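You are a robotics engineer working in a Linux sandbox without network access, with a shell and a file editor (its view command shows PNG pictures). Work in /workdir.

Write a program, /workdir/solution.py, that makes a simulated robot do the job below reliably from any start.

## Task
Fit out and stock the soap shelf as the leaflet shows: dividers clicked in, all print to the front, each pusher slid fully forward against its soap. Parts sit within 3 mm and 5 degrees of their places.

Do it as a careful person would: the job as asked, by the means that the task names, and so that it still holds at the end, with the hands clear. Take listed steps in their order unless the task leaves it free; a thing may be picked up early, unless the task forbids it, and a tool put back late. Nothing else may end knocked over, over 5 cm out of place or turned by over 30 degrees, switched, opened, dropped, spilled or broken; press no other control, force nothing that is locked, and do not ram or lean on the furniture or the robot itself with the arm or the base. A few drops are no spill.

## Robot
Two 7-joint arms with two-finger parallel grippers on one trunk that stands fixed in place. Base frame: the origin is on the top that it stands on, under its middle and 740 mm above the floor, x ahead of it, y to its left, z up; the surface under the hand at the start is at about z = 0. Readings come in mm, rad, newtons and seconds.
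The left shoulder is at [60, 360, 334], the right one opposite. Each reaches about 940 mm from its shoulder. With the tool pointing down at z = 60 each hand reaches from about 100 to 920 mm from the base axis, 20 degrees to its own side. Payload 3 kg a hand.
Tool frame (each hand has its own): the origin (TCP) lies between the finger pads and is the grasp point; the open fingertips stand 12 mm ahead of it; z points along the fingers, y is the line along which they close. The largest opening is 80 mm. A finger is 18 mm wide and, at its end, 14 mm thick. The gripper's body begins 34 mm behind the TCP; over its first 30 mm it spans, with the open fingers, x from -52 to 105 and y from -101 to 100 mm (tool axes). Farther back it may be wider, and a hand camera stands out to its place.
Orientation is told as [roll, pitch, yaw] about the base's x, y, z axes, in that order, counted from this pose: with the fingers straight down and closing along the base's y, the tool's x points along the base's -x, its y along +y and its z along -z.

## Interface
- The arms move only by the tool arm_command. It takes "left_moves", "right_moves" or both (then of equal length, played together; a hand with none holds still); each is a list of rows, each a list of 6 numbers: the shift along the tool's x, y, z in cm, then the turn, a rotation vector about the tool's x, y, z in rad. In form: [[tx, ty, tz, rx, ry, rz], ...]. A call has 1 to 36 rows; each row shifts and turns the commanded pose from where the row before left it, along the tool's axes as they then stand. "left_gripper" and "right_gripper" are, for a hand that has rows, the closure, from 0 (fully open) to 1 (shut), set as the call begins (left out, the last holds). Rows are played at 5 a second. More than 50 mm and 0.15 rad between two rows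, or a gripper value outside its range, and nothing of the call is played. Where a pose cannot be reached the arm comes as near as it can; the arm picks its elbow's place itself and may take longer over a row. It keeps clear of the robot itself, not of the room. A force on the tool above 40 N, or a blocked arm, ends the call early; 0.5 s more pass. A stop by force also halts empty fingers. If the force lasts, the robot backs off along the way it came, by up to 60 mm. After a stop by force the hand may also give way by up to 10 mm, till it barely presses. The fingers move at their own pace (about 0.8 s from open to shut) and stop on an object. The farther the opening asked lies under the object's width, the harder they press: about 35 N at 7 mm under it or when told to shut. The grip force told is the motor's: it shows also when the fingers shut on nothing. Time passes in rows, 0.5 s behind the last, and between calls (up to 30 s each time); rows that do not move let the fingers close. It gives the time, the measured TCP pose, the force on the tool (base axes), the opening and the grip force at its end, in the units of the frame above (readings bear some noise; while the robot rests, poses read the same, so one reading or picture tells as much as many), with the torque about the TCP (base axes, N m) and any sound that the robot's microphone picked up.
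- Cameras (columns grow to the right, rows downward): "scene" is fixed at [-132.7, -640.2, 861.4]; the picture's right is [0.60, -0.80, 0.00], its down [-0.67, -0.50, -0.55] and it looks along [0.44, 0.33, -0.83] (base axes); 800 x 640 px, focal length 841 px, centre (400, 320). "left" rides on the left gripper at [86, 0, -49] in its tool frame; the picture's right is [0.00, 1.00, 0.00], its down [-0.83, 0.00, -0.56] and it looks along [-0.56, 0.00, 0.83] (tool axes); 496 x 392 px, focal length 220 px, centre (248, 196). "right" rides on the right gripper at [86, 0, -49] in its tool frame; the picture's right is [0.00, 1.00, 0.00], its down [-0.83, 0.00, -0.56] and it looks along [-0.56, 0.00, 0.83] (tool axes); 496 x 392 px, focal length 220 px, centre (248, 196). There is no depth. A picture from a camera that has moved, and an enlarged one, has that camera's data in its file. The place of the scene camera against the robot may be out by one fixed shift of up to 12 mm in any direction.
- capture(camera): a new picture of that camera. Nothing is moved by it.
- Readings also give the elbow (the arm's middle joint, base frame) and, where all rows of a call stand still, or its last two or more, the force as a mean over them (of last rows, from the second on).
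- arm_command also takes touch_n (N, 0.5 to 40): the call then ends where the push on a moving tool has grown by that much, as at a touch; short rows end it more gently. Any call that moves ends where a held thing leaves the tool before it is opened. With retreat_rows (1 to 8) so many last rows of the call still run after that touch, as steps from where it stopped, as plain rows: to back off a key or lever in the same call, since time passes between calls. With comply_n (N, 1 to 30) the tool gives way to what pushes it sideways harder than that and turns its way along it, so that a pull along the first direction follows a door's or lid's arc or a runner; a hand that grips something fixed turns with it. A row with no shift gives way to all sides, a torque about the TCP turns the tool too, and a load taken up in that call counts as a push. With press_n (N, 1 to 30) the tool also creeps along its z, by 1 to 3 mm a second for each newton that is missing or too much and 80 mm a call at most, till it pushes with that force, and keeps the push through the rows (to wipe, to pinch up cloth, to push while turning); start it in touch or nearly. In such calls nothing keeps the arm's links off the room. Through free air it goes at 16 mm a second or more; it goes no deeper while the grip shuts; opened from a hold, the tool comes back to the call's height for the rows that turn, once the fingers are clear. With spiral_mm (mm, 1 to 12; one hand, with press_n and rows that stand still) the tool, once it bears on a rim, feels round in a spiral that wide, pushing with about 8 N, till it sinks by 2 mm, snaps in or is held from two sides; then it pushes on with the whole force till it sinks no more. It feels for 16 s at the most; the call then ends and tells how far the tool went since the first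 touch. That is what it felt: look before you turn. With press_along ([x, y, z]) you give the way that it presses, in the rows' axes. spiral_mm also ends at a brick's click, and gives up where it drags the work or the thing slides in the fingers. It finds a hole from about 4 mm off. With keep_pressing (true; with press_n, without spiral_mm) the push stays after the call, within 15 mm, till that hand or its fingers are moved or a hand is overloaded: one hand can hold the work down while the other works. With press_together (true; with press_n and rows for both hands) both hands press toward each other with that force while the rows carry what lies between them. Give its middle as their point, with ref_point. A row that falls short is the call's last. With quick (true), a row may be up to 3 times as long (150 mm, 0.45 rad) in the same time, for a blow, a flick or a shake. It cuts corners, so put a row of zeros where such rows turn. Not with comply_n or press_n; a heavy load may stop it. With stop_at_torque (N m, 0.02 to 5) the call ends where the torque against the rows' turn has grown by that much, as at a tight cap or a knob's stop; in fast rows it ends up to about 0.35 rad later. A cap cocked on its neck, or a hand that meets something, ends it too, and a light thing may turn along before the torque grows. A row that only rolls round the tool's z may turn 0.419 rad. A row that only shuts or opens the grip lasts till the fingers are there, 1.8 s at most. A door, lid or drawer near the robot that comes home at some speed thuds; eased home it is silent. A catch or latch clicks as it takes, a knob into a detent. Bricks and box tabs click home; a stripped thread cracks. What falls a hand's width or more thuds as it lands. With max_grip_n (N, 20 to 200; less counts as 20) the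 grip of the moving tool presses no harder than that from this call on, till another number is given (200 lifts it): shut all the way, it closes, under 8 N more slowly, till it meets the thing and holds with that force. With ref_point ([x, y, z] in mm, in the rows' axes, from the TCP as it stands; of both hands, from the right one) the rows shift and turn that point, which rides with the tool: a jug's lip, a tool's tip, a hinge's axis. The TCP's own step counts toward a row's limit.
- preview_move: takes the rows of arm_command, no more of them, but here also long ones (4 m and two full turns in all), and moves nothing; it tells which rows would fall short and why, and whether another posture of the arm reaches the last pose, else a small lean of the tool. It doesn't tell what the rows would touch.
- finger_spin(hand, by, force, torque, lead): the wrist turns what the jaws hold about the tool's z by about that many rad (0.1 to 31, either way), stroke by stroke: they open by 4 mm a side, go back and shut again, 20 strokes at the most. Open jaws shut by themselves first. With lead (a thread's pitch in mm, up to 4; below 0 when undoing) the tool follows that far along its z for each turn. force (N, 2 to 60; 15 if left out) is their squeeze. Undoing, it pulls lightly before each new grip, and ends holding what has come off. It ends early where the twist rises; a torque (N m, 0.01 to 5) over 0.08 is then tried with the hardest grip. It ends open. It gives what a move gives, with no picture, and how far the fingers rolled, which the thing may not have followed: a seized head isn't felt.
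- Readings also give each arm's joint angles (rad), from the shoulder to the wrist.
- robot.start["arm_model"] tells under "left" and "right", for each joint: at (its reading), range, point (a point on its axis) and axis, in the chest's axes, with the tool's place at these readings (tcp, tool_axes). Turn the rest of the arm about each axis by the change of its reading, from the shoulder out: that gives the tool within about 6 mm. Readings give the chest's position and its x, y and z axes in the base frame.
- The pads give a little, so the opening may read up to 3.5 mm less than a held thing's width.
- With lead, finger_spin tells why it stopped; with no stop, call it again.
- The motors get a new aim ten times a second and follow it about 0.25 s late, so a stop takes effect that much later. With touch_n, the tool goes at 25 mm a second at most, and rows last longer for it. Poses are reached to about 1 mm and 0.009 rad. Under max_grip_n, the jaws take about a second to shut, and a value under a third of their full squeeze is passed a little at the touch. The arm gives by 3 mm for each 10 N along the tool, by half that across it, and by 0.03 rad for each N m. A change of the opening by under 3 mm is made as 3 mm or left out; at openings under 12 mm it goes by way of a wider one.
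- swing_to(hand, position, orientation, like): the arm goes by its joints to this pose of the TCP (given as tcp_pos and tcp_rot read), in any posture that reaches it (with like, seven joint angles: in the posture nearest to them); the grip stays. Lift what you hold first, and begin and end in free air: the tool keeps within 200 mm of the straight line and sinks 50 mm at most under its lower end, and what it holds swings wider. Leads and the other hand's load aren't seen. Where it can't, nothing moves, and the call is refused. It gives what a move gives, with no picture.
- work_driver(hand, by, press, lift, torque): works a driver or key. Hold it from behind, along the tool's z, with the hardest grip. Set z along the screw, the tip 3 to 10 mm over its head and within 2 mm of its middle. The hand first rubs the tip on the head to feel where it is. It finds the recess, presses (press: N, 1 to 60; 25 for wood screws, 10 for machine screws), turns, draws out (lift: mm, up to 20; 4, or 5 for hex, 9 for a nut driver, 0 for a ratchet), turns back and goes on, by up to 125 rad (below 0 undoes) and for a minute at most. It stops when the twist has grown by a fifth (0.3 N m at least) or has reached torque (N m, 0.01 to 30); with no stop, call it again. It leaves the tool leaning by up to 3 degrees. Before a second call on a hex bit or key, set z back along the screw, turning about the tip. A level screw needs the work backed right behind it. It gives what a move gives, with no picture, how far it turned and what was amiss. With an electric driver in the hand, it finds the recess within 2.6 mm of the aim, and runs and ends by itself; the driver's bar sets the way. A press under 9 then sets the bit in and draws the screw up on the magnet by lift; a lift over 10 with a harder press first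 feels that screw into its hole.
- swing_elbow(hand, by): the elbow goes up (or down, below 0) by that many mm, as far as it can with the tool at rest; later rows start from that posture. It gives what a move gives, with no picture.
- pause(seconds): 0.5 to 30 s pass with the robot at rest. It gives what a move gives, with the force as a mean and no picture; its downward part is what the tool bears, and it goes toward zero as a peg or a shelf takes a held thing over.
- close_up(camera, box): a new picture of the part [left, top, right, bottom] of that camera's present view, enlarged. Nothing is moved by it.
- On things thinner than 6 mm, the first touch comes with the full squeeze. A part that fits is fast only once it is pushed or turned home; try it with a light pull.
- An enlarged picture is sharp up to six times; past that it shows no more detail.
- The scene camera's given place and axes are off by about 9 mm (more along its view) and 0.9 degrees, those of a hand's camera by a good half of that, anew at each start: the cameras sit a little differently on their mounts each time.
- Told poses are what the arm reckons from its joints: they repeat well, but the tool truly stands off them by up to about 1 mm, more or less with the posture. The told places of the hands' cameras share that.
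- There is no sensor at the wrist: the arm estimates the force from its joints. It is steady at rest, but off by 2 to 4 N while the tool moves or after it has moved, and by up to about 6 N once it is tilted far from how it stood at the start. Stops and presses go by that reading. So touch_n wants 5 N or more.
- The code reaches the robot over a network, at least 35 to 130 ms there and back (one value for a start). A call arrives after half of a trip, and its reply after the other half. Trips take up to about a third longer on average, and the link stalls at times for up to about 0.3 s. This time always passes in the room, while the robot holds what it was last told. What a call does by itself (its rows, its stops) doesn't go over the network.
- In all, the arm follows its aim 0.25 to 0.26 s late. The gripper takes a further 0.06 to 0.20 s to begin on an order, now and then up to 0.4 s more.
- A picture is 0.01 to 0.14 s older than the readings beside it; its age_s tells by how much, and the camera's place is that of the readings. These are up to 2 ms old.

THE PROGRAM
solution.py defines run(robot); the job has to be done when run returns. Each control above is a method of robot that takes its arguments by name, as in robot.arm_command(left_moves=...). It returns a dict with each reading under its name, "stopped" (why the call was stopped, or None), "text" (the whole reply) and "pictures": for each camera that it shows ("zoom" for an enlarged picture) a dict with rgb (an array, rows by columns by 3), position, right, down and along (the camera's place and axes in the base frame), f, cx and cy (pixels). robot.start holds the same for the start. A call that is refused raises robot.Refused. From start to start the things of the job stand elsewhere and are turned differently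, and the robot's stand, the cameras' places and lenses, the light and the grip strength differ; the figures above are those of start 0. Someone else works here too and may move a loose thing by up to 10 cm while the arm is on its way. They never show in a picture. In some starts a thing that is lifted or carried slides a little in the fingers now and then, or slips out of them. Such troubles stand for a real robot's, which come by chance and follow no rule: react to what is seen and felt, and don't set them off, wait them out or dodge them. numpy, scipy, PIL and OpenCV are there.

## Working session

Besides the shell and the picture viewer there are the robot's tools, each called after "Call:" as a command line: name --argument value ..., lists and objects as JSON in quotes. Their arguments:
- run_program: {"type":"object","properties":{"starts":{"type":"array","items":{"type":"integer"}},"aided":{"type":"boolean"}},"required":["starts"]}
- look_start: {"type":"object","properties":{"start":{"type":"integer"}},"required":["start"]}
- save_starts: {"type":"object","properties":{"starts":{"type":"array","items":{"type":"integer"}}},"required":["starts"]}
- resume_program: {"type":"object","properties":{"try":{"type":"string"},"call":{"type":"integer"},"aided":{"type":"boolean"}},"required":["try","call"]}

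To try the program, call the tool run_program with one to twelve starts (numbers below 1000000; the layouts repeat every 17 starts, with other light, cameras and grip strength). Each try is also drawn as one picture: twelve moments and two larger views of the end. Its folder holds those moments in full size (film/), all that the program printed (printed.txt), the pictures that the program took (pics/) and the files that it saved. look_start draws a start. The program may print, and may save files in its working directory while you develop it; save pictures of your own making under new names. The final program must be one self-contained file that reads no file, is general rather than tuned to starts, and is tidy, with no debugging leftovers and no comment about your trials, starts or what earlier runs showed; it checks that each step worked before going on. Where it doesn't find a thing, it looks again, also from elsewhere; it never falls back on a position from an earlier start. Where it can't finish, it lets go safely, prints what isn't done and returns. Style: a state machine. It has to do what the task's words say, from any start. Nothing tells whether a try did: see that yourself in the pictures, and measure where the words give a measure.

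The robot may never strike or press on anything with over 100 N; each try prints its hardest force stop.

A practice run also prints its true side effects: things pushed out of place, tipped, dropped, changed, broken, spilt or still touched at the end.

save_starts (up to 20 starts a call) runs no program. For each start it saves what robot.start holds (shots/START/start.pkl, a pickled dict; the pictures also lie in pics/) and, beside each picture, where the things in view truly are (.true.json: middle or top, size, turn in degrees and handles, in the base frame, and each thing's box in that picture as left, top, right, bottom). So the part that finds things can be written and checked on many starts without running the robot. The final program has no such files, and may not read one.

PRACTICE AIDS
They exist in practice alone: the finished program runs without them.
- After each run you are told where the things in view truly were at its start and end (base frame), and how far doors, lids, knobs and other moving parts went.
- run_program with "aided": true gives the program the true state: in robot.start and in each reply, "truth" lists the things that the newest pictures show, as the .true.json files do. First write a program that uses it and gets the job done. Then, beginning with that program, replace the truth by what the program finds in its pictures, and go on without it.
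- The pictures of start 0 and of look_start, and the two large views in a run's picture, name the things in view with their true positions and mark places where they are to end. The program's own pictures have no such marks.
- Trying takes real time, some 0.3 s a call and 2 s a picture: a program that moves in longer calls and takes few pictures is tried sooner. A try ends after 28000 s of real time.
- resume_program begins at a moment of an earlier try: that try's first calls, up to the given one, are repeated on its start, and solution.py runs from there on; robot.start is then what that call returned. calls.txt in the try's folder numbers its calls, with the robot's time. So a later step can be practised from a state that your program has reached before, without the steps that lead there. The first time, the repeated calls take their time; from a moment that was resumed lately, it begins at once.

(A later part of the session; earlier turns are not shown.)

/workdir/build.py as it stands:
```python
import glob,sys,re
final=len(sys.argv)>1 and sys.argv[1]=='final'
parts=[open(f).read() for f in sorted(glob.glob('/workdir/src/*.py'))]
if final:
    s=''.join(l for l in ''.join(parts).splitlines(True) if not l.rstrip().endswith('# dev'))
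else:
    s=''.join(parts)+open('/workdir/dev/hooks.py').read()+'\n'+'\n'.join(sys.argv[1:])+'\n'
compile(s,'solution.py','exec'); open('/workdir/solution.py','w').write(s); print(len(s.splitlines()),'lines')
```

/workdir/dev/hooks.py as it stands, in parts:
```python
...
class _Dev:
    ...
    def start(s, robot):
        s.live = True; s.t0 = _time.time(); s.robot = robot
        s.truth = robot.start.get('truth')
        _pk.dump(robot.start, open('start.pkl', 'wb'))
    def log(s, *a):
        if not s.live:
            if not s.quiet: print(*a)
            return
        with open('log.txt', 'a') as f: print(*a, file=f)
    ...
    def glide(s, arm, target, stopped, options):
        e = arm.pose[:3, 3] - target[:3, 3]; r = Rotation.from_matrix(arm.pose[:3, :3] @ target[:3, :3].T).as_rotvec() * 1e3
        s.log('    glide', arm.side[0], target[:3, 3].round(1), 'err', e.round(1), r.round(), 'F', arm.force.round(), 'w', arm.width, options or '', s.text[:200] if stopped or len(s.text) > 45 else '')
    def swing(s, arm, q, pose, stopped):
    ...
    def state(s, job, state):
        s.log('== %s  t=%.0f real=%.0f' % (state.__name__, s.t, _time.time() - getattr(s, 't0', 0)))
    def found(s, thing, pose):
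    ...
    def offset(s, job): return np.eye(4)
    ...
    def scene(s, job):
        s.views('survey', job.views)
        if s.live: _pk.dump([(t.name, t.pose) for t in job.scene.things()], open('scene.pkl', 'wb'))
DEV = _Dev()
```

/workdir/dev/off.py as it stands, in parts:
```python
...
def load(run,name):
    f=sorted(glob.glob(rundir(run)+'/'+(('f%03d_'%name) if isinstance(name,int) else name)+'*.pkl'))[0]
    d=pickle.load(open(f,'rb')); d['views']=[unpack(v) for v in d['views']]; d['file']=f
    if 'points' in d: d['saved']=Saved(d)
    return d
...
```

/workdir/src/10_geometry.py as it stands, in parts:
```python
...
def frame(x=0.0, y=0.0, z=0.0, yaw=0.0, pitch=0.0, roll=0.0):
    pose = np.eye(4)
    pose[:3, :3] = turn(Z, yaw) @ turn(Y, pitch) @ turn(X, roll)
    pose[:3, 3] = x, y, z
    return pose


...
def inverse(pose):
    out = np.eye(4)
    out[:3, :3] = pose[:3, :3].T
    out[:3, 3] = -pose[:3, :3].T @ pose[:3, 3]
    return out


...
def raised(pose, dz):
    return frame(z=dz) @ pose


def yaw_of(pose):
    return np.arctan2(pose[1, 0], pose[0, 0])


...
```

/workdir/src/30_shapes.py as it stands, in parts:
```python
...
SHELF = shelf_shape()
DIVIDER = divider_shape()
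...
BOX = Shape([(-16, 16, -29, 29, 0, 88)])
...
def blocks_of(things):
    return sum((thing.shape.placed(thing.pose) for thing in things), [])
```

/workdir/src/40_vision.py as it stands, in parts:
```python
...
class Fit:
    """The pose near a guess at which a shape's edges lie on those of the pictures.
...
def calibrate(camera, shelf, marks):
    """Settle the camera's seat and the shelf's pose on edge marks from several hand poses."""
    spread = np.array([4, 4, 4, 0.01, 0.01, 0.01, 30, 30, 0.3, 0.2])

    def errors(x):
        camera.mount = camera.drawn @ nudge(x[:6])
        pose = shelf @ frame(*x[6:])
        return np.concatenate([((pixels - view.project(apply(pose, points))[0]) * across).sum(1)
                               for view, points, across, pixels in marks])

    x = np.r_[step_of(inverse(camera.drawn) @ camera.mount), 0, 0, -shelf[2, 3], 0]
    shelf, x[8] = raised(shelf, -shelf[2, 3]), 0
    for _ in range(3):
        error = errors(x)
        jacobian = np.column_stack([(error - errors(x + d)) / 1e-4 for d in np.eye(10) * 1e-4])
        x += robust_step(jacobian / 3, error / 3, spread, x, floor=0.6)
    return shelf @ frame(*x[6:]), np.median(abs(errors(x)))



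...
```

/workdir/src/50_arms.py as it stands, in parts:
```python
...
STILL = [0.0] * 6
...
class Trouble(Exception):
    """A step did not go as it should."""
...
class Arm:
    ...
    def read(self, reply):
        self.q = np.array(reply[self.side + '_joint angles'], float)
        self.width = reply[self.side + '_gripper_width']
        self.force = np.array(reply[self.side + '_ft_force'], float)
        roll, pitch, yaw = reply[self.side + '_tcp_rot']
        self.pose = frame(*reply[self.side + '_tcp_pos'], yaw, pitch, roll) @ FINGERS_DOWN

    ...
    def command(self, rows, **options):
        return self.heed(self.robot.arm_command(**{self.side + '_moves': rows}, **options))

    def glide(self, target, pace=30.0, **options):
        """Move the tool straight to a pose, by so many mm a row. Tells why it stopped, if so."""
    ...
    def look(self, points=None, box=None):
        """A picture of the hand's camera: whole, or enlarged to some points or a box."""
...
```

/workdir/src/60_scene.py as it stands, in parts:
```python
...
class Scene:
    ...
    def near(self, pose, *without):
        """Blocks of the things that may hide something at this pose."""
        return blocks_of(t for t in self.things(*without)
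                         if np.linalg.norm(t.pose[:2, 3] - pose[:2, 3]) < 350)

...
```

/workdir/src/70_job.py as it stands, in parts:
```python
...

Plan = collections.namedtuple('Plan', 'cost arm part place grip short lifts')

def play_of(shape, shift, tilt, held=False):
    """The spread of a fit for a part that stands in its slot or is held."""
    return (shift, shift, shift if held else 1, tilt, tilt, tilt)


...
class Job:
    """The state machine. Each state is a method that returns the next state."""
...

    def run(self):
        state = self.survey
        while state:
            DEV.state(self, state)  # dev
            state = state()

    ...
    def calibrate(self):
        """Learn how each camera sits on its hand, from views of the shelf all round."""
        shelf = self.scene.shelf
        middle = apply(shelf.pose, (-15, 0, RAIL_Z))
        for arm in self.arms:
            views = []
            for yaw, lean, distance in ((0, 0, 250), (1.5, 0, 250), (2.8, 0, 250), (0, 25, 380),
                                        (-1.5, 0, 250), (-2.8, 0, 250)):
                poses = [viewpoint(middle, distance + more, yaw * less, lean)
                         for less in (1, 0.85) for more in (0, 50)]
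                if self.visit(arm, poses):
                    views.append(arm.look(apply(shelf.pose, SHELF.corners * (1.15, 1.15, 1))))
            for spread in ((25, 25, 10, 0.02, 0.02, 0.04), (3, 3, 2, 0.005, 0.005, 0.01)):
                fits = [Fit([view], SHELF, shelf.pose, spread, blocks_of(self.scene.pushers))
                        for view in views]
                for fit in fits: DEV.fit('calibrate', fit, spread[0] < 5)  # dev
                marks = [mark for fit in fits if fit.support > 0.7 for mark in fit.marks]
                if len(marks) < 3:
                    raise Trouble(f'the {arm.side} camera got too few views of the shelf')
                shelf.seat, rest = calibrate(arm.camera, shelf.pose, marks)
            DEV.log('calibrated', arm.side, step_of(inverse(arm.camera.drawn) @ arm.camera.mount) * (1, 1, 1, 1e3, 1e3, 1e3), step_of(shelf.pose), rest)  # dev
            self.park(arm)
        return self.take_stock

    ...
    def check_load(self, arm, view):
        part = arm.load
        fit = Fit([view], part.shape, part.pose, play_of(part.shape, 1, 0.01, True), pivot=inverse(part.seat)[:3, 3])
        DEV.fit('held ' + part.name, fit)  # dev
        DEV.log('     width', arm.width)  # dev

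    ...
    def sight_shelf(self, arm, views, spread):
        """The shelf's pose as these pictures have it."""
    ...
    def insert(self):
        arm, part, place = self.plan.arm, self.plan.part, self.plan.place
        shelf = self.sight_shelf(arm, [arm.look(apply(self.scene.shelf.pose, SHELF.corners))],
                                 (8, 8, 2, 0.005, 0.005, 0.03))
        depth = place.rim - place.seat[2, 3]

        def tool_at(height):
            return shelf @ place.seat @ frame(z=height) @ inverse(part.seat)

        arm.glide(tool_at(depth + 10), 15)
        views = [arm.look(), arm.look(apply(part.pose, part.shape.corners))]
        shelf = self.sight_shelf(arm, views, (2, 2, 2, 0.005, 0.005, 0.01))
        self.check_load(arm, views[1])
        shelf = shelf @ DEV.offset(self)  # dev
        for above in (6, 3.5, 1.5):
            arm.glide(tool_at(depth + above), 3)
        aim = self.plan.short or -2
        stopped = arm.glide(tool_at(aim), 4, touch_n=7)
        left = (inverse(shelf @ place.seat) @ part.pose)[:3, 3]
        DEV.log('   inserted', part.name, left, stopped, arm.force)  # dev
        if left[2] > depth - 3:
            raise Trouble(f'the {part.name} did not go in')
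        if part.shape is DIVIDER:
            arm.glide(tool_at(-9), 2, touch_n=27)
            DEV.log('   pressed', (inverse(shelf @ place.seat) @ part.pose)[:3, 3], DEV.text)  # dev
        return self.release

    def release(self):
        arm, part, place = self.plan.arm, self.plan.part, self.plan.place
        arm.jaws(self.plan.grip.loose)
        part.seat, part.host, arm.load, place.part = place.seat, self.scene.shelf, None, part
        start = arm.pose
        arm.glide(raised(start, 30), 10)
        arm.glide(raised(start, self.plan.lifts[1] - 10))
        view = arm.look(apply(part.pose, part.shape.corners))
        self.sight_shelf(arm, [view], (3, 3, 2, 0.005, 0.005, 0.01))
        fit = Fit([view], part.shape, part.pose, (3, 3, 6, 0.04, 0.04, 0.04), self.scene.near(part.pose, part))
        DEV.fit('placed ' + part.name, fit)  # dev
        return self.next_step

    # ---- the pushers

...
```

```bash
cd /workdir && cat >> dev/hooks.py <<'EOF'

class _Counting:
    def __init__(s, robot): s._r = robot; s.start = robot.start; s.Refused = robot.Refused
    def __getattr__(s, name):
        f = getattr(s._r, name)
        def call(*a, **k):
            DEV.count += 1
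            r = f(*a, **k)
            if 'truth' in r and r['truth']: DEV.truth = r['truth']
            return r
        return call
DEV.count = 0
def _named():
    return {id(v): k for k, v in globals().items() if isinstance(v, (type, Shape)) and not k.startswith('_') and getattr(v, '__module__', '').split('.')[0] not in ('scipy', 'builtins')}
def _snapshot(job, state):
    names = _named()
    class P(_pk.Pickler):
        def persistent_id(s, o):
            if isinstance(o, _Counting): return 'ROBOT'
            if isinstance(o, View): return 'NONE'
            return names.get(id(o))
    with open('s%04d_%s.pkl' % (DEV.count, state.__name__), 'wb') as f: P(f).dump((job, state.__name__, DEV.count, DEV.n))
def _restore(path, robot):
    class U(_pk.Unpickler):
        def persistent_load(s, k): return robot if k == 'ROBOT' else None if k == 'NONE' else globals()[k]
    job, name, DEV.count, DEV.n = U(open(path, 'rb')).load()
    return job, name
def run(robot):
    DEV.start(robot); robot = _Counting(robot)
    if 'resume' in DEV.opts:
        job, name = _restore(DEV.opts['resume'], robot)
        for k, v in DEV.opts.get('set', {}).items(): setattr(job, k, v)
        if 'script' in DEV.opts: return DEV.opts['script'](job)
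        job.run(getattr(job, DEV.opts.get('state', name)))
    else:
        Job(robot).run()
EOF
python3 - <<'EOF'
import re
p='/workdir/dev/hooks.py'; s=open(p).read()
s=s.replace("""        s.log('== %s  t=%.0f real=%.0f' % (state.__name__, s.t, _time.time() - getattr(s, 't0', 0)))""","""        s.log('== %s  call %d t=%.0f real=%.0f' % (state.__name__, s.count, s.t, _time.time() - getattr(s, 't0', 0)))
        if s.live and state.__name__ not in ('survey', 'calibrate', 'take_stock'): _snapshot(job, state)""")
s=s.replace("""s.text[:200] if stopped or len(s.text) > 45 else '')""","""s.text.replace('the force on the tool changed by as much as was asked', 'TOUCH').split('; the commanded')[0][:200])""")
open(p,'w').write(s)
p='/workdir/src/70_job.py'; s=open(p).read()
s=s.replace("""    def run(self):
        state = self.survey
""","""    def run(self, state=None):
        state = state or self.survey
""")
s=s.replace("""            for spread in ((25, 25, 10, 0.02, 0.02, 0.04), (3, 3, 2, 0.005, 0.005, 0.01)):
                fits = [Fit([view], SHELF, shelf.pose, spread, blocks_of(self.scene.pushers))
                        for view in views]
                for fit in fits: DEV.fit('calibrate', fit, spread[0] < 5)  # dev
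                marks = [mark for fit in fits if fit.support > 0.7 for mark in fit.marks]
""","""            spread = np.array([28, 28, 28, 0.03, 0.03, 0.04])
            for share, least in ((1, 0.6), (0.3, 0.7), (0.1, 0.8), (0.1, 0.8)):
                fits = [Fit([view], SHELF, shelf.pose, spread * share, blocks_of(self.scene.pushers))
                        for view in views]
                DEV.log('  supports', [round(float(f.support), 2) for f in fits])  # dev
                marks = [mark for fit in fits if fit.support > least for mark in fit.marks]
""")
s=s.replace("""            DEV.log('calibrated'""","""            for fit in fits: DEV.fit('calibrate', fit)  # dev
            DEV.log('calibrated'""")
open(p,'w').write(s)
p='/workdir/src/40_vision.py'; s=open(p).read()
s=s.replace("spread = np.array([4, 4, 4, 0.01, 0.01, 0.01, 30, 30, 0.3, 0.2])","spread = np.array([5, 5, 12, 0.01, 0.01, 0.01, 30, 30, 0.3, 0.2])")
open(p,'w').write(s)
EOF
python3 build.py
```

```text
1640 lines
```

Call:
run_program --starts '[13]'

```text
start 13: the program crashed; ended at 191 s after 134 calls; force stops 0; side effects: ps divider2 is still touched; picture: runs/014_start13/film.png
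truly, at the start (base frame, mm): front stop middle [364.0, -342.0, 27.0], turned -81.0 degrees; rose soap ticket middle [285.0, -355.0, 21.0], turned -81.0 degrees; rose soap box middle [56.0, 208.0, 44.0], turned -166.0 degrees; rose soap box middle [269.0, 407.0, 44.0], turned -32.0 degrees; front stop middle [404.0, -335.0, 27.0], turned -81.0 degrees; lemon soap ticket middle [325.0, -348.0, 21.0], turned -81.0 degrees; lemon soap box middle [388.0, 246.0, 44.0], turned -172.0 degrees; lemon soap box middle [241.0, 312.0, 44.0], turned 116.0 degrees; front stop middle [443.0, -328.0, 27.0], turned -81.0 degrees; ocean soap ticket middle [246.0, -361.0, 21.0], turned -81.0 degrees; ocean soap box middle [164.0, 219.0, 44.0], turned 73.0 degrees; ocean soap box middle [431.0, 468.0, 44.0], turned -39.0 degrees; offer sign middle [583.0, 295.0, 82.0], turned -74.0 degrees; divider middle [307.0, -119.0, 30.0], turned -75.0 degrees; divider middle [316.0, -154.0, 30.0], turned -75.0 degrees; divider middle [326.0, -189.0, 30.0], turned -75.0 degrees
truly, at the end (base frame, mm): front stop middle [364.0, -342.0, 27.0], turned -81.0 degrees; rose soap ticket middle [285.0, -355.0, 21.0], turned -81.0 degrees; rose soap box middle [56.0, 208.0, 44.0], turned -166.0 degrees; rose soap box middle [269.0, 407.0, 44.0], turned -32.0 degrees; front stop middle [404.0, -335.0, 27.0], turned -81.0 degrees; lemon soap ticket middle [325.0, -348.0, 21.0], turned -81.0 degrees; lemon soap box middle [388.0, 246.0, 44.0], turned -172.0 degrees; lemon soap box middle [241.0, 312.0, 44.0], turned 116.0 degrees; front stop middle [443.0, -328.0, 27.0], turned -81.0 degrees; ocean soap ticket middle [246.0, -361.0, 21.0], turned -81.0 degrees; ocean soap box middle [164.0, 219.0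, 44.0], turned 73.0 degrees; offer sign middle [583.0, 295.0, 82.0], turned -74.0 degrees; divider middle [307.0, -119.0, 30.0], turned -75.0 degrees; divider middle [316.0, -154.0, 30.0], turned -75.0 degrees; divider middle [349.0, 83.0, 49.0], turned -90.0 degrees; divider middle [350.0, 149.0, 38.0], turned -90.0 degrees
Traceback (most recent call last):
  File "solution.py", line 1638, in run
    Job(robot).run()
    ~~~~~~~~~~~~~~^^
  File "solution.py", line 1237, in run
    state = state()
  File "solution.py", line 1484, in insert
    raise Trouble(f'the {part.name} did not go in')
<run_path>.Trouble: the divider did not go in
```

```bash
cd /workdir && grep -E "supports|calibrated" runs/014_start13/log.txt; tail -42 runs/014_start13/log.txt | cut -c1-200; tail -14 runs/014_start13/calls.txt; ls runs/014_start13/s0*
```

```text
  supports [0.97, 0.9, 0.99, 0.96, 0.94, 0.98]
  supports [0.99, 0.97, 0.99, 0.96, 0.99, 0.98]
  supports [0.99, 0.97, 0.99, 0.96, 0.99, 0.99]
  supports [0.99, 0.97, 0.99, 0.96, 0.99, 0.99]
calibrated left [ 2.16 -4.31 18.8  -7.5  -4.83 -4.85] [350.1   49.62  -0.23   0.     0.    -0.  ] 0.327554785686128
  supports [0.94, 0.98, 0.97, 0.95, 0.97, 0.97]
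  supports [0.96, 0.98, 0.97, 0.95, 0.97, 0.97]
  supports [0.95, 0.98, 0.97, 0.95, 0.97, 0.97]
  supports [0.95, 0.98, 0.98, 0.95, 0.97, 0.98]
calibrated right [ 0.26  2.47  6.18  2.68  1.74 -4.07] [349.82  49.89  -0.16   0.     0.    -0.  ] 0.2615239283194966
     width 2.2
    glide l [349.7 148.8  82.2] err [ 0.  -0.2  0. ] [-7. -1. -1.] F [2. 0. 0.] w 2.2  
    glide l [349.7 148.8  79.7] err [-0.1 -0.2  0.8] [ 2. -1. -1.] F [1. 0. 0.] w 2.2  
    glide l [349.7 148.8  77.7] err [-0.5  0.7 -0.5] [ 2.  1. -1.] F [ 1. -1. -0.] w 2.2  
    glide l [349.8 148.8  59.2] err [ 0.  -0.3  3.9] [-5. -1. -1.] F [4. 1. 0.] w 2.4 {'touch_n': 7} stopped in row 6 (left hand): TOUCH
   inserted divider [ 0.11 -0.55  1.92] stopped in row 6 (left hand): the force on the tool changed by as much as was asked; the commanded pose now lies on the row's line, as far along as the tool got
    glide l [349.8 148.8  52.2] err [-0.4  0.3  9.6] [-5.  1.  1.] F [ 2.  1. -0.] w 2.2 {'touch_n': 27} heard: snap | stopped in row 7 (left hand): TOUCH
   pressed [-0.39  0.05  0.62] heard: snap | stopped in row 7 (left hand): the force on the tool changed by as much as was asked; the commanded pose now lies on the row's line, as far along as the too
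== release  call 107 t=154 real=61
    glide l [349.4 149.1  91.8] err [-0.1  0.3 -0.2] [0. 0. 0.] F [ 1. -1. -1.] w 12.3  
    glide l [349.4 149.1 165. ] err [0.5 0.5 0. ] [0. 0. 0.] F [ 3. -0.  0.] w 12.3  
   fit 019 shelf sup 0.99 n 773 d [ 0.19  0.18 -0.2 ] [ 0.6 -5.   0.4]
   fit 020 placed divider sup 0.93 n 351 d [ 0.1  -0.11  3.61] [ -2.9 -26.6   0.1]
== next_step  call 111 t=160 real=62
== choose  call 111 t=160 real=62
  plan divider [ 325. -189.] divider left (0, 15, 0, 0) cost 0.8 0 [np.float64(121.0), np.float64(113.0)]
== approach  call 111 t=160 real=62
    swing l [425. 119. 254.] [ 1.65 -0.5  -1.02  2.57 -0.78  0.88 -1.  ] dq 0.05  
    swing l [438.  32. 297.] [ 1.49 -0.2  -0.69  2.38 -0.51  0.85 -0.21] dq 0.06  
   fit 021 rack sup 0.95 n 876 d [ 0.28 -0.05  0.65] [-0.   0.  -1.4]
== grasp  call 117 t=170 real=64
    glide l [ 325.6 -188.8   82. ] err [ 0.1 -0.3  0.5] [ 1.  2. -2.] F [-1.  1.  1.] w 17.4  
   fit 022 stored divider sup 0.90 n 332 d [ 1.47 -0.2   0.4 ] [-2.9  1.2 -0. ]
    glide l [ 327.1 -188.6   73.4] err [0.4 0.5 0.1] [-3. -4.  4.] F [-0. -0. -1.] w 17.4  
    glide l [ 327.1 -188.6   53.4] err [ 0.3 -0.5  0. ] [-3. -4. -3.] F [4. 1. 0.] w 17.4 {'touch_n': 7} 
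   closed 2.2 [3.8 1.5 0.4] [ 0.3 -0.5 -0.1]
    glide l [ 327.4 -189.1   83.3] err [-0.1  0.1 -0.4] [-2. -0. -0.] F [2. 0. 0.] w 2.2  
    glide l [ 327.1 -188.6  174.4] err [ 0.  -0.4  0. ] [2. 1. 2.] F [ 1.  0. -0.] w 2.2  
   fit 023 held divider sup 0.71 n 134 d [-0.25 -0.24  0.06] [ 1.6  0.4 -2. ]
     width 2.2
== carry  call 125 t=181 real=68
== insert  call 126 t=184 real=69
   fit 024 shelf sup 0.96 n 377 d [ 0.76 -0.38 -0.16] [0.6 1.5 0.5]
    glide l [350.7  82.5  85.8] err [-0.2  0.2 -0.8] [-3.  1. -0.] F [ 1.  2. -2.] w 2.2  
   fit 025 shelf sup 0.90 n 416 d [ 0.33 -0.14 -0.46] [0.2 1.3 0.6]
   fit 026 held divider sup 0.91 n 141 d [-0.19 -0.28  0.01] [1.9 0.3 1.4]
     width 2.2
    glide l [351.   82.4  81.4] err [ 0.4 -0.1  0.5] [ 4. -3. -1.] F [ 3.  0. -0.] w 2.2  
    glide l [351.   82.4  78.9] err [ 0.4 -0.  -0.4] [ 4. -3.  1.] F [ 0.  0. -2.] w 2.2  
    glide l [351.   82.4  76.9] err [-0.6 -0.  -0.1] [-5.  4.  1.] F [ 2.  0. -2.] w 2.2  
    glide l [351.   82.4  58.4] err [ 0.1 -0.1 14.5] [-5. -1.  1.] F [ 2.  0. -2.] w 2.4 {'touch_n': 7} stopped in row 4 (left hand): TOUCH
   inserted divider [ 0.15 -0.4  12.45] stopped in row 4 (left hand): the force on the tool changed by as much as was asked; the commanded pose now lies on the row's line, as far along as the tool got
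121 175.2 s arm_command
122 177.5 s arm_command
123 179.3 s arm_command
124 181.3 s arm_command
125 181.4 s capture
126 183.5 s swing_to
127 183.6 s close_up
128 185.9 s arm_command
129 186.0 s capture
130 186.1 s capture
131 187.6 s arm_command
132 188.8 s arm_command
133 190.1 s arm_command
134 191.4 s arm_command
runs/014_start13/s0083_approach.pkl
runs/014_start13/s0083_choose.pkl
runs/014_start13/s0083_next_step.pkl
runs/014_start13/s0088_grasp.pkl
runs/014_start13/s0096_carry.pkl
runs/014_start13/s0098_insert.pkl
runs/014_start13/s0107_release.pkl
runs/014_start13/s0111_approach.pkl
runs/014_start13/s0111_choose.pkl
runs/014_start13/s0111_next_step.pkl
runs/014_start13/s0117_grasp.pkl
runs/014_start13/s0125_carry.pkl
runs/014_start13/s0126_insert.pkl
```

```bash
cd /workdir && cat > dev/x1.py <<'EOF'
def capture_test(job):
    arm, part, place = job.plan.arm, job.plan.part, job.plan.place
    depth = place.rim - place.seat[2, 3]
    shelf = job.sight_shelf(arm, [arm.look()], (8, 8, 2, 0.005, 0.005, 0.03))
    def tool_at(height, dx=0, dy=0): return shelf @ place.seat @ frame(dx, dy, height) @ inverse(part.seat)
    log = DEV.log
    for dx, dy in DEV.opts['offsets']:
        DEV.log = lambda *a: None
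        arm.glide(tool_at(depth + 6), 15); arm.glide(tool_at(depth + 6), 15)
        shelf = job.sight_shelf(arm, [arm.look()], (4, 4, 2, 0.005, 0.005, 0.02))
        arm.glide(tool_at(depth + 3, dx, dy), 3); arm.glide(tool_at(depth + 1.5, dx, dy), 3)
        rel = lambda: (inverse(shelf @ place.seat) @ part.pose)[:3, 3] - (0, 0, depth)
        out = [rel()]
        for n in DEV.opts['forces']:
            st = arm.glide(tool_at(depth - DEV.opts['deep'], dx, dy), 1.5, touch_n=n)
            out += [n, 'T' if st else '-', rel(), arm.force.round(), 'snap' if 'heard' in DEV.text else '']
            if not st: break
        log(dx, dy, 'shelf', shelf[:3, 3], round(yaw_of(shelf) * 1e3), *out)
    DEV.log = log
    arm.glide(tool_at(depth + 6), 15)
EOF
python3 build.py "$(cat dev/x1.py)" "DEV.opts=dict(resume='/workdir/runs/014_start13/s0126_insert.pkl',script=capture_test,deep=8,forces=(7,15),offsets=[(0,0),(1,0),(-1,0),(2,0),(-2,0),(3,0),(-3,0),(4,0),(0,1),(0,-1),(0,2),(0,-2),(0,3),(0,-3)])"
```

```text
1660 lines
```

Call:
resume_program --try "014_start13" --call 126

```text
start 13: the program ran to its end; ended at 304 s after 98 calls; force stops 0; side effects: ps divider2 is still touched; picture: runs/015_start13/film.png
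truly, at the start (base frame, mm): front stop middle [364.0, -342.0, 27.0], turned -81.0 degrees; rose soap ticket middle [285.0, -355.0, 21.0], turned -81.0 degrees; rose soap box middle [56.0, 208.0, 44.0], turned -166.0 degrees; rose soap box middle [269.0, 407.0, 44.0], turned -32.0 degrees; front stop middle [404.0, -335.0, 27.0], turned -81.0 degrees; lemon soap ticket middle [325.0, -348.0, 21.0], turned -81.0 degrees; lemon soap box middle [388.0, 246.0, 44.0], turned -172.0 degrees; lemon soap box middle [241.0, 312.0, 44.0], turned 116.0 degrees; front stop middle [443.0, -328.0, 27.0], turned -81.0 degrees; ocean soap ticket middle [246.0, -361.0, 21.0], turned -81.0 degrees; ocean soap box middle [164.0, 219.0, 44.0], turned 73.0 degrees; ocean soap box middle [431.0, 468.0, 44.0], turned -39.0 degrees; offer sign middle [583.0, 295.0, 82.0], turned -74.0 degrees; divider middle [307.0, -119.0, 30.0], turned -75.0 degrees; divider middle [316.0, -154.0, 30.0], turned -75.0 degrees; divider middle [326.0, -189.0, 30.0], turned -75.0 degrees
truly, at the end (base frame, mm): front stop middle [364.0, -342.0, 27.0], turned -81.0 degrees; rose soap ticket middle [285.0, -355.0, 21.0], turned -81.0 degrees; rose soap box middle [56.0, 208.0, 44.0], turned -166.0 degrees; rose soap box middle [269.0, 407.0, 44.0], turned -32.0 degrees; front stop middle [404.0, -335.0, 27.0], turned -81.0 degrees; lemon soap ticket middle [325.0, -348.0, 21.0], turned -81.0 degrees; lemon soap box middle [388.0, 246.0, 44.0], turned -172.0 degrees; lemon soap box middle [241.0, 312.0, 44.0], turned 116.0 degrees; front stop middle [443.0, -328.0, 27.0], turned -81.0 degrees; ocean soap ticket middle [246.0, -361.0, 21.0], turned -81.0 degrees; ocean soap box middle [164.0, 219.0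, 44.0], turned 73.0 degrees; offer sign middle [583.0, 295.0, 82.0], turned -74.0 degrees; divider middle [307.0, -119.0, 30.0], turned -75.0 degrees; divider middle [316.0, -154.0, 30.0], turned -75.0 degrees; divider middle [348.0, 82.0, 59.0], turned -90.0 degrees; divider middle [349.0, 149.0, 38.0], turned -90.0 degrees
```

```bash
cd /workdir && cut -c1-220 runs/015_start13/log.txt
```

```text
   fit 024 shelf sup 0.95 n 376 d [ 0.78 -0.76 -0.69] [-0.7 -0.5  0.7]
0 0 shelf [350.57  49.53  -0.29] -1 [-0.48  0.06  1.8 ] 7 T [ 0.27 -0.54 -2.5 ] [4. 0. 0.]  15 - [ 0.72  0.26 -8.  ] [ 5.  1. -0.] 
1 0 shelf [350.73  49.49  -0.15] -1 [0.67 0.16 1.55] 7 - [ 0.68  0.36 -8.75] [ 1. -0.  0.] 
-1 0 shelf [350.41  49.49  -0.12] -2 [-1.29  0.04  2.32] 7 T [ 0.52 -0.36 -2.77] [ 2. -1. -1.]  15 T [ 0.52 -0.44 -2.97] [1. 0. 2.] 
2 0 shelf [350.43  49.46  -0.34] -2 [ 1.87 -0.3   1.54] 7 T [ 1.98 -0.6  -2.06] [1. 1. 1.]  15 T [ 1.78 -0.11 -2.26] [ 3.  1. -1.] 
-2 0 shelf [350.62  49.46  -0.25] -2 [-1.23  0.06  1.26] 7 T [-0.43 -1.12 -1.44] [5. 1. 1.]  15 T [ 0.03 -0.52 -2.44] [ 4. -1. -1.] 
3 0 shelf [350.47  49.26  -0.29] -2 [ 3.2  -0.49  1.59] 7 T [ 3.4  -0.09 -0.41] [ 1. -1. -1.]  15 T [ 2.2   0.8  -1.71] [2. 1. 0.] 
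-3 0 shelf [350.37  49.63  -0.3 ] -2 [-2.89  0.14  1.22] 7 T [-1.94 -0.45 -0.68] [1. 0. 0.]  15 T [-2.94 -0.8  -0.48] [-1. -0. -2.] 
4 0 shelf [350.34  49.56  -0.17] 0 [ 4.24 -0.79  1.37] 7 T [ 3.74  0.85 -0.83] [0. 0. 0.]  15 T [ 3.85 -0.55 -0.73] [2. 1. 0.] 
0 1 shelf [350.49  49.42  -0.33] -3 [0.   0.87 1.54] 7 T [ 0.47  0.78 -6.56] [3. 1. 0.]  15 - [ 0.46  1.08 -6.46] [ 3. -2.  0.] 
0 -1 shelf [350.03  49.41  -0.32] 1 [ 0.29 -1.31  1.01] 7 T [ 0.35 -1.31 -2.19] [ 2. -1. -2.]  15 - [ 0.6  -0.36 -7.59] [4. 3. 0.] 
0 2 shelf [350.15  49.6   -0.1 ] -1 [-0.3   2.49  1.8 ] 7 - [ 0.21  1.19 -8.2 ] [ 0. -3. -1.] 
0 -2 shelf [349.94  49.45  -0.19] 0 [ 0.15 -2.25  1.7 ] 7 T [ 0.25 -2.75 -0.2 ] [3. 1. 1.]  15 - [ 0.66 -0.5  -7.7 ] [4. 4. 0.] 
0 3 shelf [350.08  49.48  -0.03] 0 [0.29 2.62 1.04] 7 T [ 0.5   2.82 -1.16] [2. 1. 1.]  15 T [ 0.65  2.02 -2.16] [ 1. -1.  2.] 
0 -3 shelf [349.93  49.44  -0.37] 0 [ 0.35 -3.14  1.77] 7 T [ 0.64 -3.84 -0.53] [ 1. -0. -1.]  15 T [ 0.49 -3.18 -0.73] [ 1. -2. -0.] 
    glide l [350.2  82.4  81.5] err [ 0.1 -0.7 -0.2] [-5.  8. -2.] F [ 1. -0. -0.] w 2.2  
```

```bash
cd /workdir && cat > dev/x1.py <<'EOF'
def capture_test(job):
    arm, part, place = job.plan.arm, job.plan.part, job.plan.place
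    depth = place.rim - place.seat[2, 3]
    shelf = job.sight_shelf(arm, [arm.look()], (8, 8, 2, 0.005, 0.005, 0.03))
    def tool_at(height, dx=0, dy=0): return shelf @ place.seat @ frame(dx, dy, height) @ inverse(part.seat)
    log = DEV.log
    for options in DEV.opts['modes']:
      log(options)
      for dx, dy in DEV.opts['offsets']:
        DEV.log = lambda *a: None
        arm.glide(raised(arm.pose, 8), 5)
        arm.glide(tool_at(depth + 6), 15); arm.glide(tool_at(depth + 6), 15)
        shelf = job.sight_shelf(arm, [arm.look()], (4, 4, 2, 0.005, 0.005, 0.02))
        arm.glide(tool_at(depth + 3, dx, dy), 3); arm.glide(tool_at(depth + 1.5, dx, dy), 3)
        rel = lambda: (inverse(shelf @ place.seat) @ part.pose)[:3, 3] - (0, 0, depth)
        out = [rel()]; t = DEV.t
        try:
            if 'press_n' in options: st = arm.command([STILL] * 8, **options)
            else: st = arm.glide(tool_at(depth - DEV.opts['deep'], dx, dy), 1.0, **options)
        except arm.robot.Refused as why:
            log(why); break
        out += ['T' if st else '-', rel(), arm.force.round(), '%.1fs' % (DEV.t - t), DEV.text.replace('the force on the tool changed by as much as was asked', 'TOUCH').split('; the commanded')[0][:150]]
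        log(dx, dy, 'shelf', shelf[:2, 3], round(yaw_of(shelf) * 1e3), *out)
    DEV.log = log
    arm.glide(tool_at(depth + 6), 15)
EOF
python3 build.py "$(cat dev/x1.py)" "DEV.opts=dict(resume='/workdir/runs/014_start13/s0126_insert.pkl',script=capture_test,deep=9,modes=[dict(touch_n=22),dict(touch_n=22,comply_n=3),dict(touch_n=22,comply_n=1)],offsets=[(-0.5,0),(-1,0),(-1.5,0),(1.8,0),(2.3,0),(2.8,0),(0.6,2.5),(0.6,-2),(-1,-1.5)])"
```

```text
1665 lines
```

Call:
resume_program --try "014_start13" --call 126

```text
start 13: the program ran to its end; ended at 451 s after 191 calls; force stops 0; side effects: ps divider2 is still touched; picture: runs/016_start13/film.png
truly, at the start (base frame, mm): front stop middle [364.0, -342.0, 27.0], turned -81.0 degrees; rose soap ticket middle [285.0, -355.0, 21.0], turned -81.0 degrees; rose soap box middle [56.0, 208.0, 44.0], turned -166.0 degrees; rose soap box middle [269.0, 407.0, 44.0], turned -32.0 degrees; front stop middle [404.0, -335.0, 27.0], turned -81.0 degrees; lemon soap ticket middle [325.0, -348.0, 21.0], turned -81.0 degrees; lemon soap box middle [388.0, 246.0, 44.0], turned -172.0 degrees; lemon soap box middle [241.0, 312.0, 44.0], turned 116.0 degrees; front stop middle [443.0, -328.0, 27.0], turned -81.0 degrees; ocean soap ticket middle [246.0, -361.0, 21.0], turned -81.0 degrees; ocean soap box middle [164.0, 219.0, 44.0], turned 73.0 degrees; ocean soap box middle [431.0, 468.0, 44.0], turned -39.0 degrees; offer sign middle [583.0, 295.0, 82.0], turned -74.0 degrees; divider middle [307.0, -119.0, 30.0], turned -75.0 degrees; divider middle [316.0, -154.0, 30.0], turned -75.0 degrees; divider middle [326.0, -189.0, 30.0], turned -75.0 degrees
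truly, at the end (base frame, mm): front stop middle [364.0, -342.0, 27.0], turned -81.0 degrees; rose soap ticket middle [285.0, -355.0, 21.0], turned -81.0 degrees; rose soap box middle [56.0, 208.0, 44.0], turned -166.0 degrees; rose soap box middle [269.0, 407.0, 44.0], turned -32.0 degrees; front stop middle [404.0, -335.0, 27.0], turned -81.0 degrees; lemon soap ticket middle [325.0, -348.0, 21.0], turned -81.0 degrees; lemon soap box middle [388.0, 246.0, 44.0], turned -172.0 degrees; lemon soap box middle [241.0, 312.0, 44.0], turned 116.0 degrees; front stop middle [443.0, -328.0, 27.0], turned -81.0 degrees; ocean soap ticket middle [246.0, -361.0, 21.0], turned -81.0 degrees; ocean soap box middle [164.0, 219.0, 44.0], turned 73.0 degrees; offer sign middle [583.0, 295.0, 82.0], turned -74.0 degrees; divider middle [307.0, -119.0, 30.0], turned -75.0 degrees; divider middle [316.0, -154.0, 30.0], turned -75.0 degrees; divider middle [348.0, 83.0, 59.0], turned -90.0 degrees; divider middle [349.0, 149.0, 38.0], turned -90.0 degrees
truly, parts that move: left pusher slides from 0 (shut) to 118 (open) mm: 0 at the start, 0 to 0 on the way, 0 at the end; middle pusher slides from 0 (shut) to 118 (open) mm: 0 at the start, 0 to 0 on the way, 0 at the end
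```

```bash
cd /workdir && cut -c1-220 runs/016_start13/log.txt
```

```text
   fit 024 shelf sup 0.94 n 375 d [ 0.78 -0.75 -0.66] [-0.5 -0.3  0.5]
{'touch_n': 22}
-0.5 0 shelf [350.7   49.28] -2 [-0.63 -0.18  1.85] - [ 0.32 -0.08 -8.85] [ 6.  3. -1.] 3.2s 
-1 0 shelf [350.62  49.31] -2 [-1.31  0.19  1.94] - [ 0.4  -0.41 -2.85] [ 2.  6. 14.] 3.2s 
-1.5 0 shelf [350.34  49.49] -2 [-1.09 -0.19  1.49] - [ 0.02 -0.54 -2.71] [ 4.  4. 16.] 3.2s 
1.8 0 shelf [350.47  49.6 ] -2 [2.14 0.01 1.46] - [ 1.41  0.41 -9.24] [ 1. -1. -0.] 3.3s 
2.3 0 shelf [350.55  49.49] -2 [ 2.42 -0.29  1.67] T [ 1.43 -0.49 -2.53] [ 0.  2. -1.] 3.2s stopped in row 13 (left hand): TOUCH
2.8 0 shelf [350.73  49.39] -2 [2.93 0.05 1.27] T [ 1.83 -0.69 -2.03] [0. 1. 0.] 3.1s stopped in row 13 (left hand): TOUCH
0.6 2.5 shelf [350.56  49.47] -1 [0.53 2.94 1.24] - [ 0.64  1.29 -7.55] [ 1. -4.  0.] 3.2s 
0.6 -2 shelf [350.67  49.33] -2 [ 0.62 -2.03  1.66] - [ 1.03 -0.48 -8.84] [2. 2. 1.] 3.2s 
-1 -1.5 shelf [350.72  49.37] -1 [-0.67 -1.58  1.29] - [ 0.34 -0.38 -8.41] [4. 0. 0.] 3.3s 
{'touch_n': 22, 'comply_n': 3}
-0.5 0 shelf [350.04  49.27] 0 [-0.22  0.03  1.84] - [ 0.39 -0.17 -9.16] [ 3. -0. -1.] 3.2s 
-1 0 shelf [349.91  49.25] 0 [-1.08 -0.15  1.39] - [ 0.63  0.65 -8.6 ] [ 3.  1. -0.] 3.2s 
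-1.5 0 shelf [350.03  49.4 ] -1 [-1.73 -0.11  0.83] - [ 0.19  0.1  -7.47] [ 4.  1. -0.] 3.0s 
1.8 0 shelf [350.25  49.3 ] 0 [2.55 0.1  1.73] - [ 1.1   0.06 -9.27] [ 1.  2. -2.] 3.2s 
2.3 0 shelf [349.81  49.7 ] 0 [2.43 0.1  1.45] - [ 1.44  0.5  -8.25] [ 1.  0. -2.] 3.2s 
2.8 0 shelf [349.95  49.32] 0 [2.67 0.11 2.06] - [ 0.82  1.4  -2.72] [ 2. -0.  0.] 3.4s 
0.6 2.5 shelf [350.27  49.27] -1 [0.25 2.12 1.22] - [ 0.56  1.13 -8.28] [ 2. -2.  0.] 3.2s 
0.6 -2 shelf [350.07  49.14] 0 [ 1.23 -2.25  1.12] - [-0.73 -2.39 -1.17] [ 2. -1.  4.] 3.2s 
-1 -1.5 shelf [349.84  49.42] -1 [-0.98 -1.87  2.  ] - [ 0.68 -0.6  -3.09] [3. 0. 4.] 3.4s 
{'touch_n': 22, 'comply_n': 1}
-0.5 0 shelf [349.98  49.19] 1 [-0.88 -0.54  2.  ] - [ 0.92  0.75 -8.7 ] [ 2. -2. -1.] 3.4s 
-1 0 shelf [349.97  49.03] -1 [-0.71 -0.47  1.25] - [ 0.58  1.27 -7.95] [1. 1. 0.] 3.2s 
-1.5 0 shelf [349.71  49.38] 0 [-1.82  0.17  1.51] - [ 1.08  0.46 -8.98] [ 1. -1. -0.] 3.2s 
1.8 0 shelf [349.79  49.32] 0 [ 2.55 -0.52  1.54] - [ 1.46  0.47 -8.97] [1. 1. 0.] 3.2s 
2.3 0 shelf [349.72  49.05] -2 [2.92 0.35 0.6 ] - [ 0.83  1.15 -6.6 ] [ 5. -1. -3.] 3.1s 
2.8 0 shelf [349.69  49.36] 0 [ 2.5  -0.07  1.7 ] - [ 1.76  0.68 -9.8 ] [ 1. -0. -1.] 3.2s 
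0.6 2.5 shelf [349.94  49.42] 0 [0.81 2.59 1.58] - [ 0.87  0.65 -9.71] [ 2.  1. -2.] 3.2s 
0.6 -2 shelf [349.85  49.33] 0 [ 0.5  -2.34  1.89] T [ 1.2  -2.65 -1.3 ] [0. 1. 4.] 2.9s stopped in row 12 (left hand): TOUCH
-1 -1.5 shelf [349.82  49.39] 0 [-1.1  -1.39  1.43] - [ 1.54  0.4  -7.43] [ 0. -1.  0.] 3.3s 
    glide l [350.1  82.4  81.9] err [ 0.1 -0.1 -0.3] [-0.  7. -2.] F [ 2. -1. -1.] w 2.2  
```

```bash
cd /workdir
python3 - <<'EOF'
p='/workdir/src/70_job.py'; s=open(p).read()
a=s.index("        shelf = shelf @ DEV.offset(self)  # dev"); b=s.index("        return self.release")
s=s[:a]+'''        shelf = shelf @ DEV.offset(self)  # dev

        def height():
            return (inverse(shelf @ place.seat) @ part.pose)[2, 3]

        def sink(by, pace, **options):
            return arm.glide(raised(arm.pose, -by), pace, **options)

        enough = max(self.plan.short + 1, depth - 5)
        for dx, dy in SEARCH:
            for above in (5, 3, 1.5):
                arm.glide(shelf @ frame(dx, dy) @ inverse(shelf) @ tool_at(depth + above), 3)
            sink(height() - (self.plan.short or -3), 4 if part.shape is BOX else 2, touch_n=7)
            DEV.log('   touched', part.name, (dx, dy), (inverse(shelf @ place.seat) @ part.pose)[:3, 3], depth)  # dev
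            if height() > enough and part.shape is not BOX:
                sink(7, 1, touch_n=20 if part.shape is DIVIDER else 13, comply_n=1)
                DEV.log('   complied', (inverse(shelf @ place.seat) @ part.pose)[:3, 3])  # dev
            if height() < enough:
                break
            arm.glide(raised(arm.pose, 8), 4)
        else:
            raise Trouble(f'the {part.name} did not go in')
        if part.shape is DIVIDER:
            sink(height() + 14, 1.5, touch_n=27)
        elif height() > self.plan.short + 1:
            sink(height() - (self.plan.short or -3), 2, touch_n=10)
        DEV.log('   seated', (inverse(shelf @ place.seat) @ part.pose)[:3, 3], DEV.text[:40])  # dev
'''+s[b:]
s=s.replace('''Plan = collections''','''SEARCH = ((0, 0), (0, 2.5), (0, -2.5), (2.5, 0), (-2.5, 0), (0, 5), (0, -5))
Plan = collections''')
s=s.replace('''fit = Fit([view], part.shape, part.pose, play_of(part.shape, 1, 0.01, True), pivot=inverse(part.seat)[:3, 3])''','''fit = Fit([view], part.shape, part.pose, play_of(part.shape, 1, 0.01, True), self.scene.near(part.pose), pivot=inverse(part.seat)[:3, 3])''')
open(p,'w').write(s)
EOF
python3 build.py
```

```text
1656 lines
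```

Call:
run_program --starts '[13]'

```text
start 13: the program crashed; ended at 624 s after 432 calls; force stops 0; side effects: none; picture: runs/017_start13/film.png
truly, at the start (base frame, mm): front stop middle [364.0, -342.0, 27.0], turned -81.0 degrees; rose soap ticket middle [285.0, -355.0, 21.0], turned -81.0 degrees; rose soap box middle [56.0, 208.0, 44.0], turned -166.0 degrees; rose soap box middle [269.0, 407.0, 44.0], turned -32.0 degrees; front stop middle [404.0, -335.0, 27.0], turned -81.0 degrees; lemon soap ticket middle [325.0, -348.0, 21.0], turned -81.0 degrees; lemon soap box middle [388.0, 246.0, 44.0], turned -172.0 degrees; lemon soap box middle [241.0, 312.0, 44.0], turned 116.0 degrees; front stop middle [443.0, -328.0, 27.0], turned -81.0 degrees; ocean soap ticket middle [246.0, -361.0, 21.0], turned -81.0 degrees; ocean soap box middle [164.0, 219.0, 44.0], turned 73.0 degrees; ocean soap box middle [431.0, 468.0, 44.0], turned -39.0 degrees; offer sign middle [583.0, 295.0, 82.0], turned -74.0 degrees; divider middle [307.0, -119.0, 30.0], turned -75.0 degrees; divider middle [316.0, -154.0, 30.0], turned -75.0 degrees; divider middle [326.0, -189.0, 30.0], turned -75.0 degrees
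truly, at the end (base frame, mm): front stop middle [273.0, 116.0, 35.0], turned -90.0 degrees; rose soap box middle [56.0, 208.0, 44.0], turned -166.0 degrees; rose soap box middle [296.0, 117.0, 60.0], turned -90.0 degrees; front stop middle [272.0, 51.0, 35.0], turned -90.0 degrees; lemon soap box middle [354.0, 50.0, 60.0], turned -90.0 degrees; lemon soap box middle [296.0, 51.0, 60.0], turned -90.0 degrees; front stop middle [272.0, -16.0, 35.0], turned -91.0 degrees; ocean soap box middle [164.0, 219.0, 44.0], turned 73.0 degrees; ocean soap box middle [297.0, -15.0, 60.0], turned -90.0 degrees; offer sign middle [583.0, 295.0, 82.0], turned -74.0 degrees; divider middle [349.0, -49.0, 38.0], turned -90.0 degrees; divider middle [349.0, 17.0, 38.0], turned -90.0 degrees; divider middle [349.0, 83.0, 38.0], turned -90.0 degrees; divider middle [350.0, 149.0, 38.0], turned -90.0 degrees; pusher shelf middle [334.0, 50.0, 13.0], turned -90.0 degrees; left pusher middle [407.0, 116.0, 44.0], slid to 0.0 (shut 0.0, open 118.0)
truly, parts that move: left pusher slides from 0 (shut) to 118 (open) mm: 0 at the start, 0 to 0 on the way, 0 at the end
Traceback (most recent call last):
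  File "solution.py", line 1654, in run
    Job(robot).run()
    ~~~~~~~~~~~~~~^^
  File "solution.py", line 1238, in run
    state = state()
  File "solution.py", line 1390, in approach
    raise Trouble(f'there is no way to the {part.name}')
<run_path>.Trouble: there is no way to the ocean soap
```

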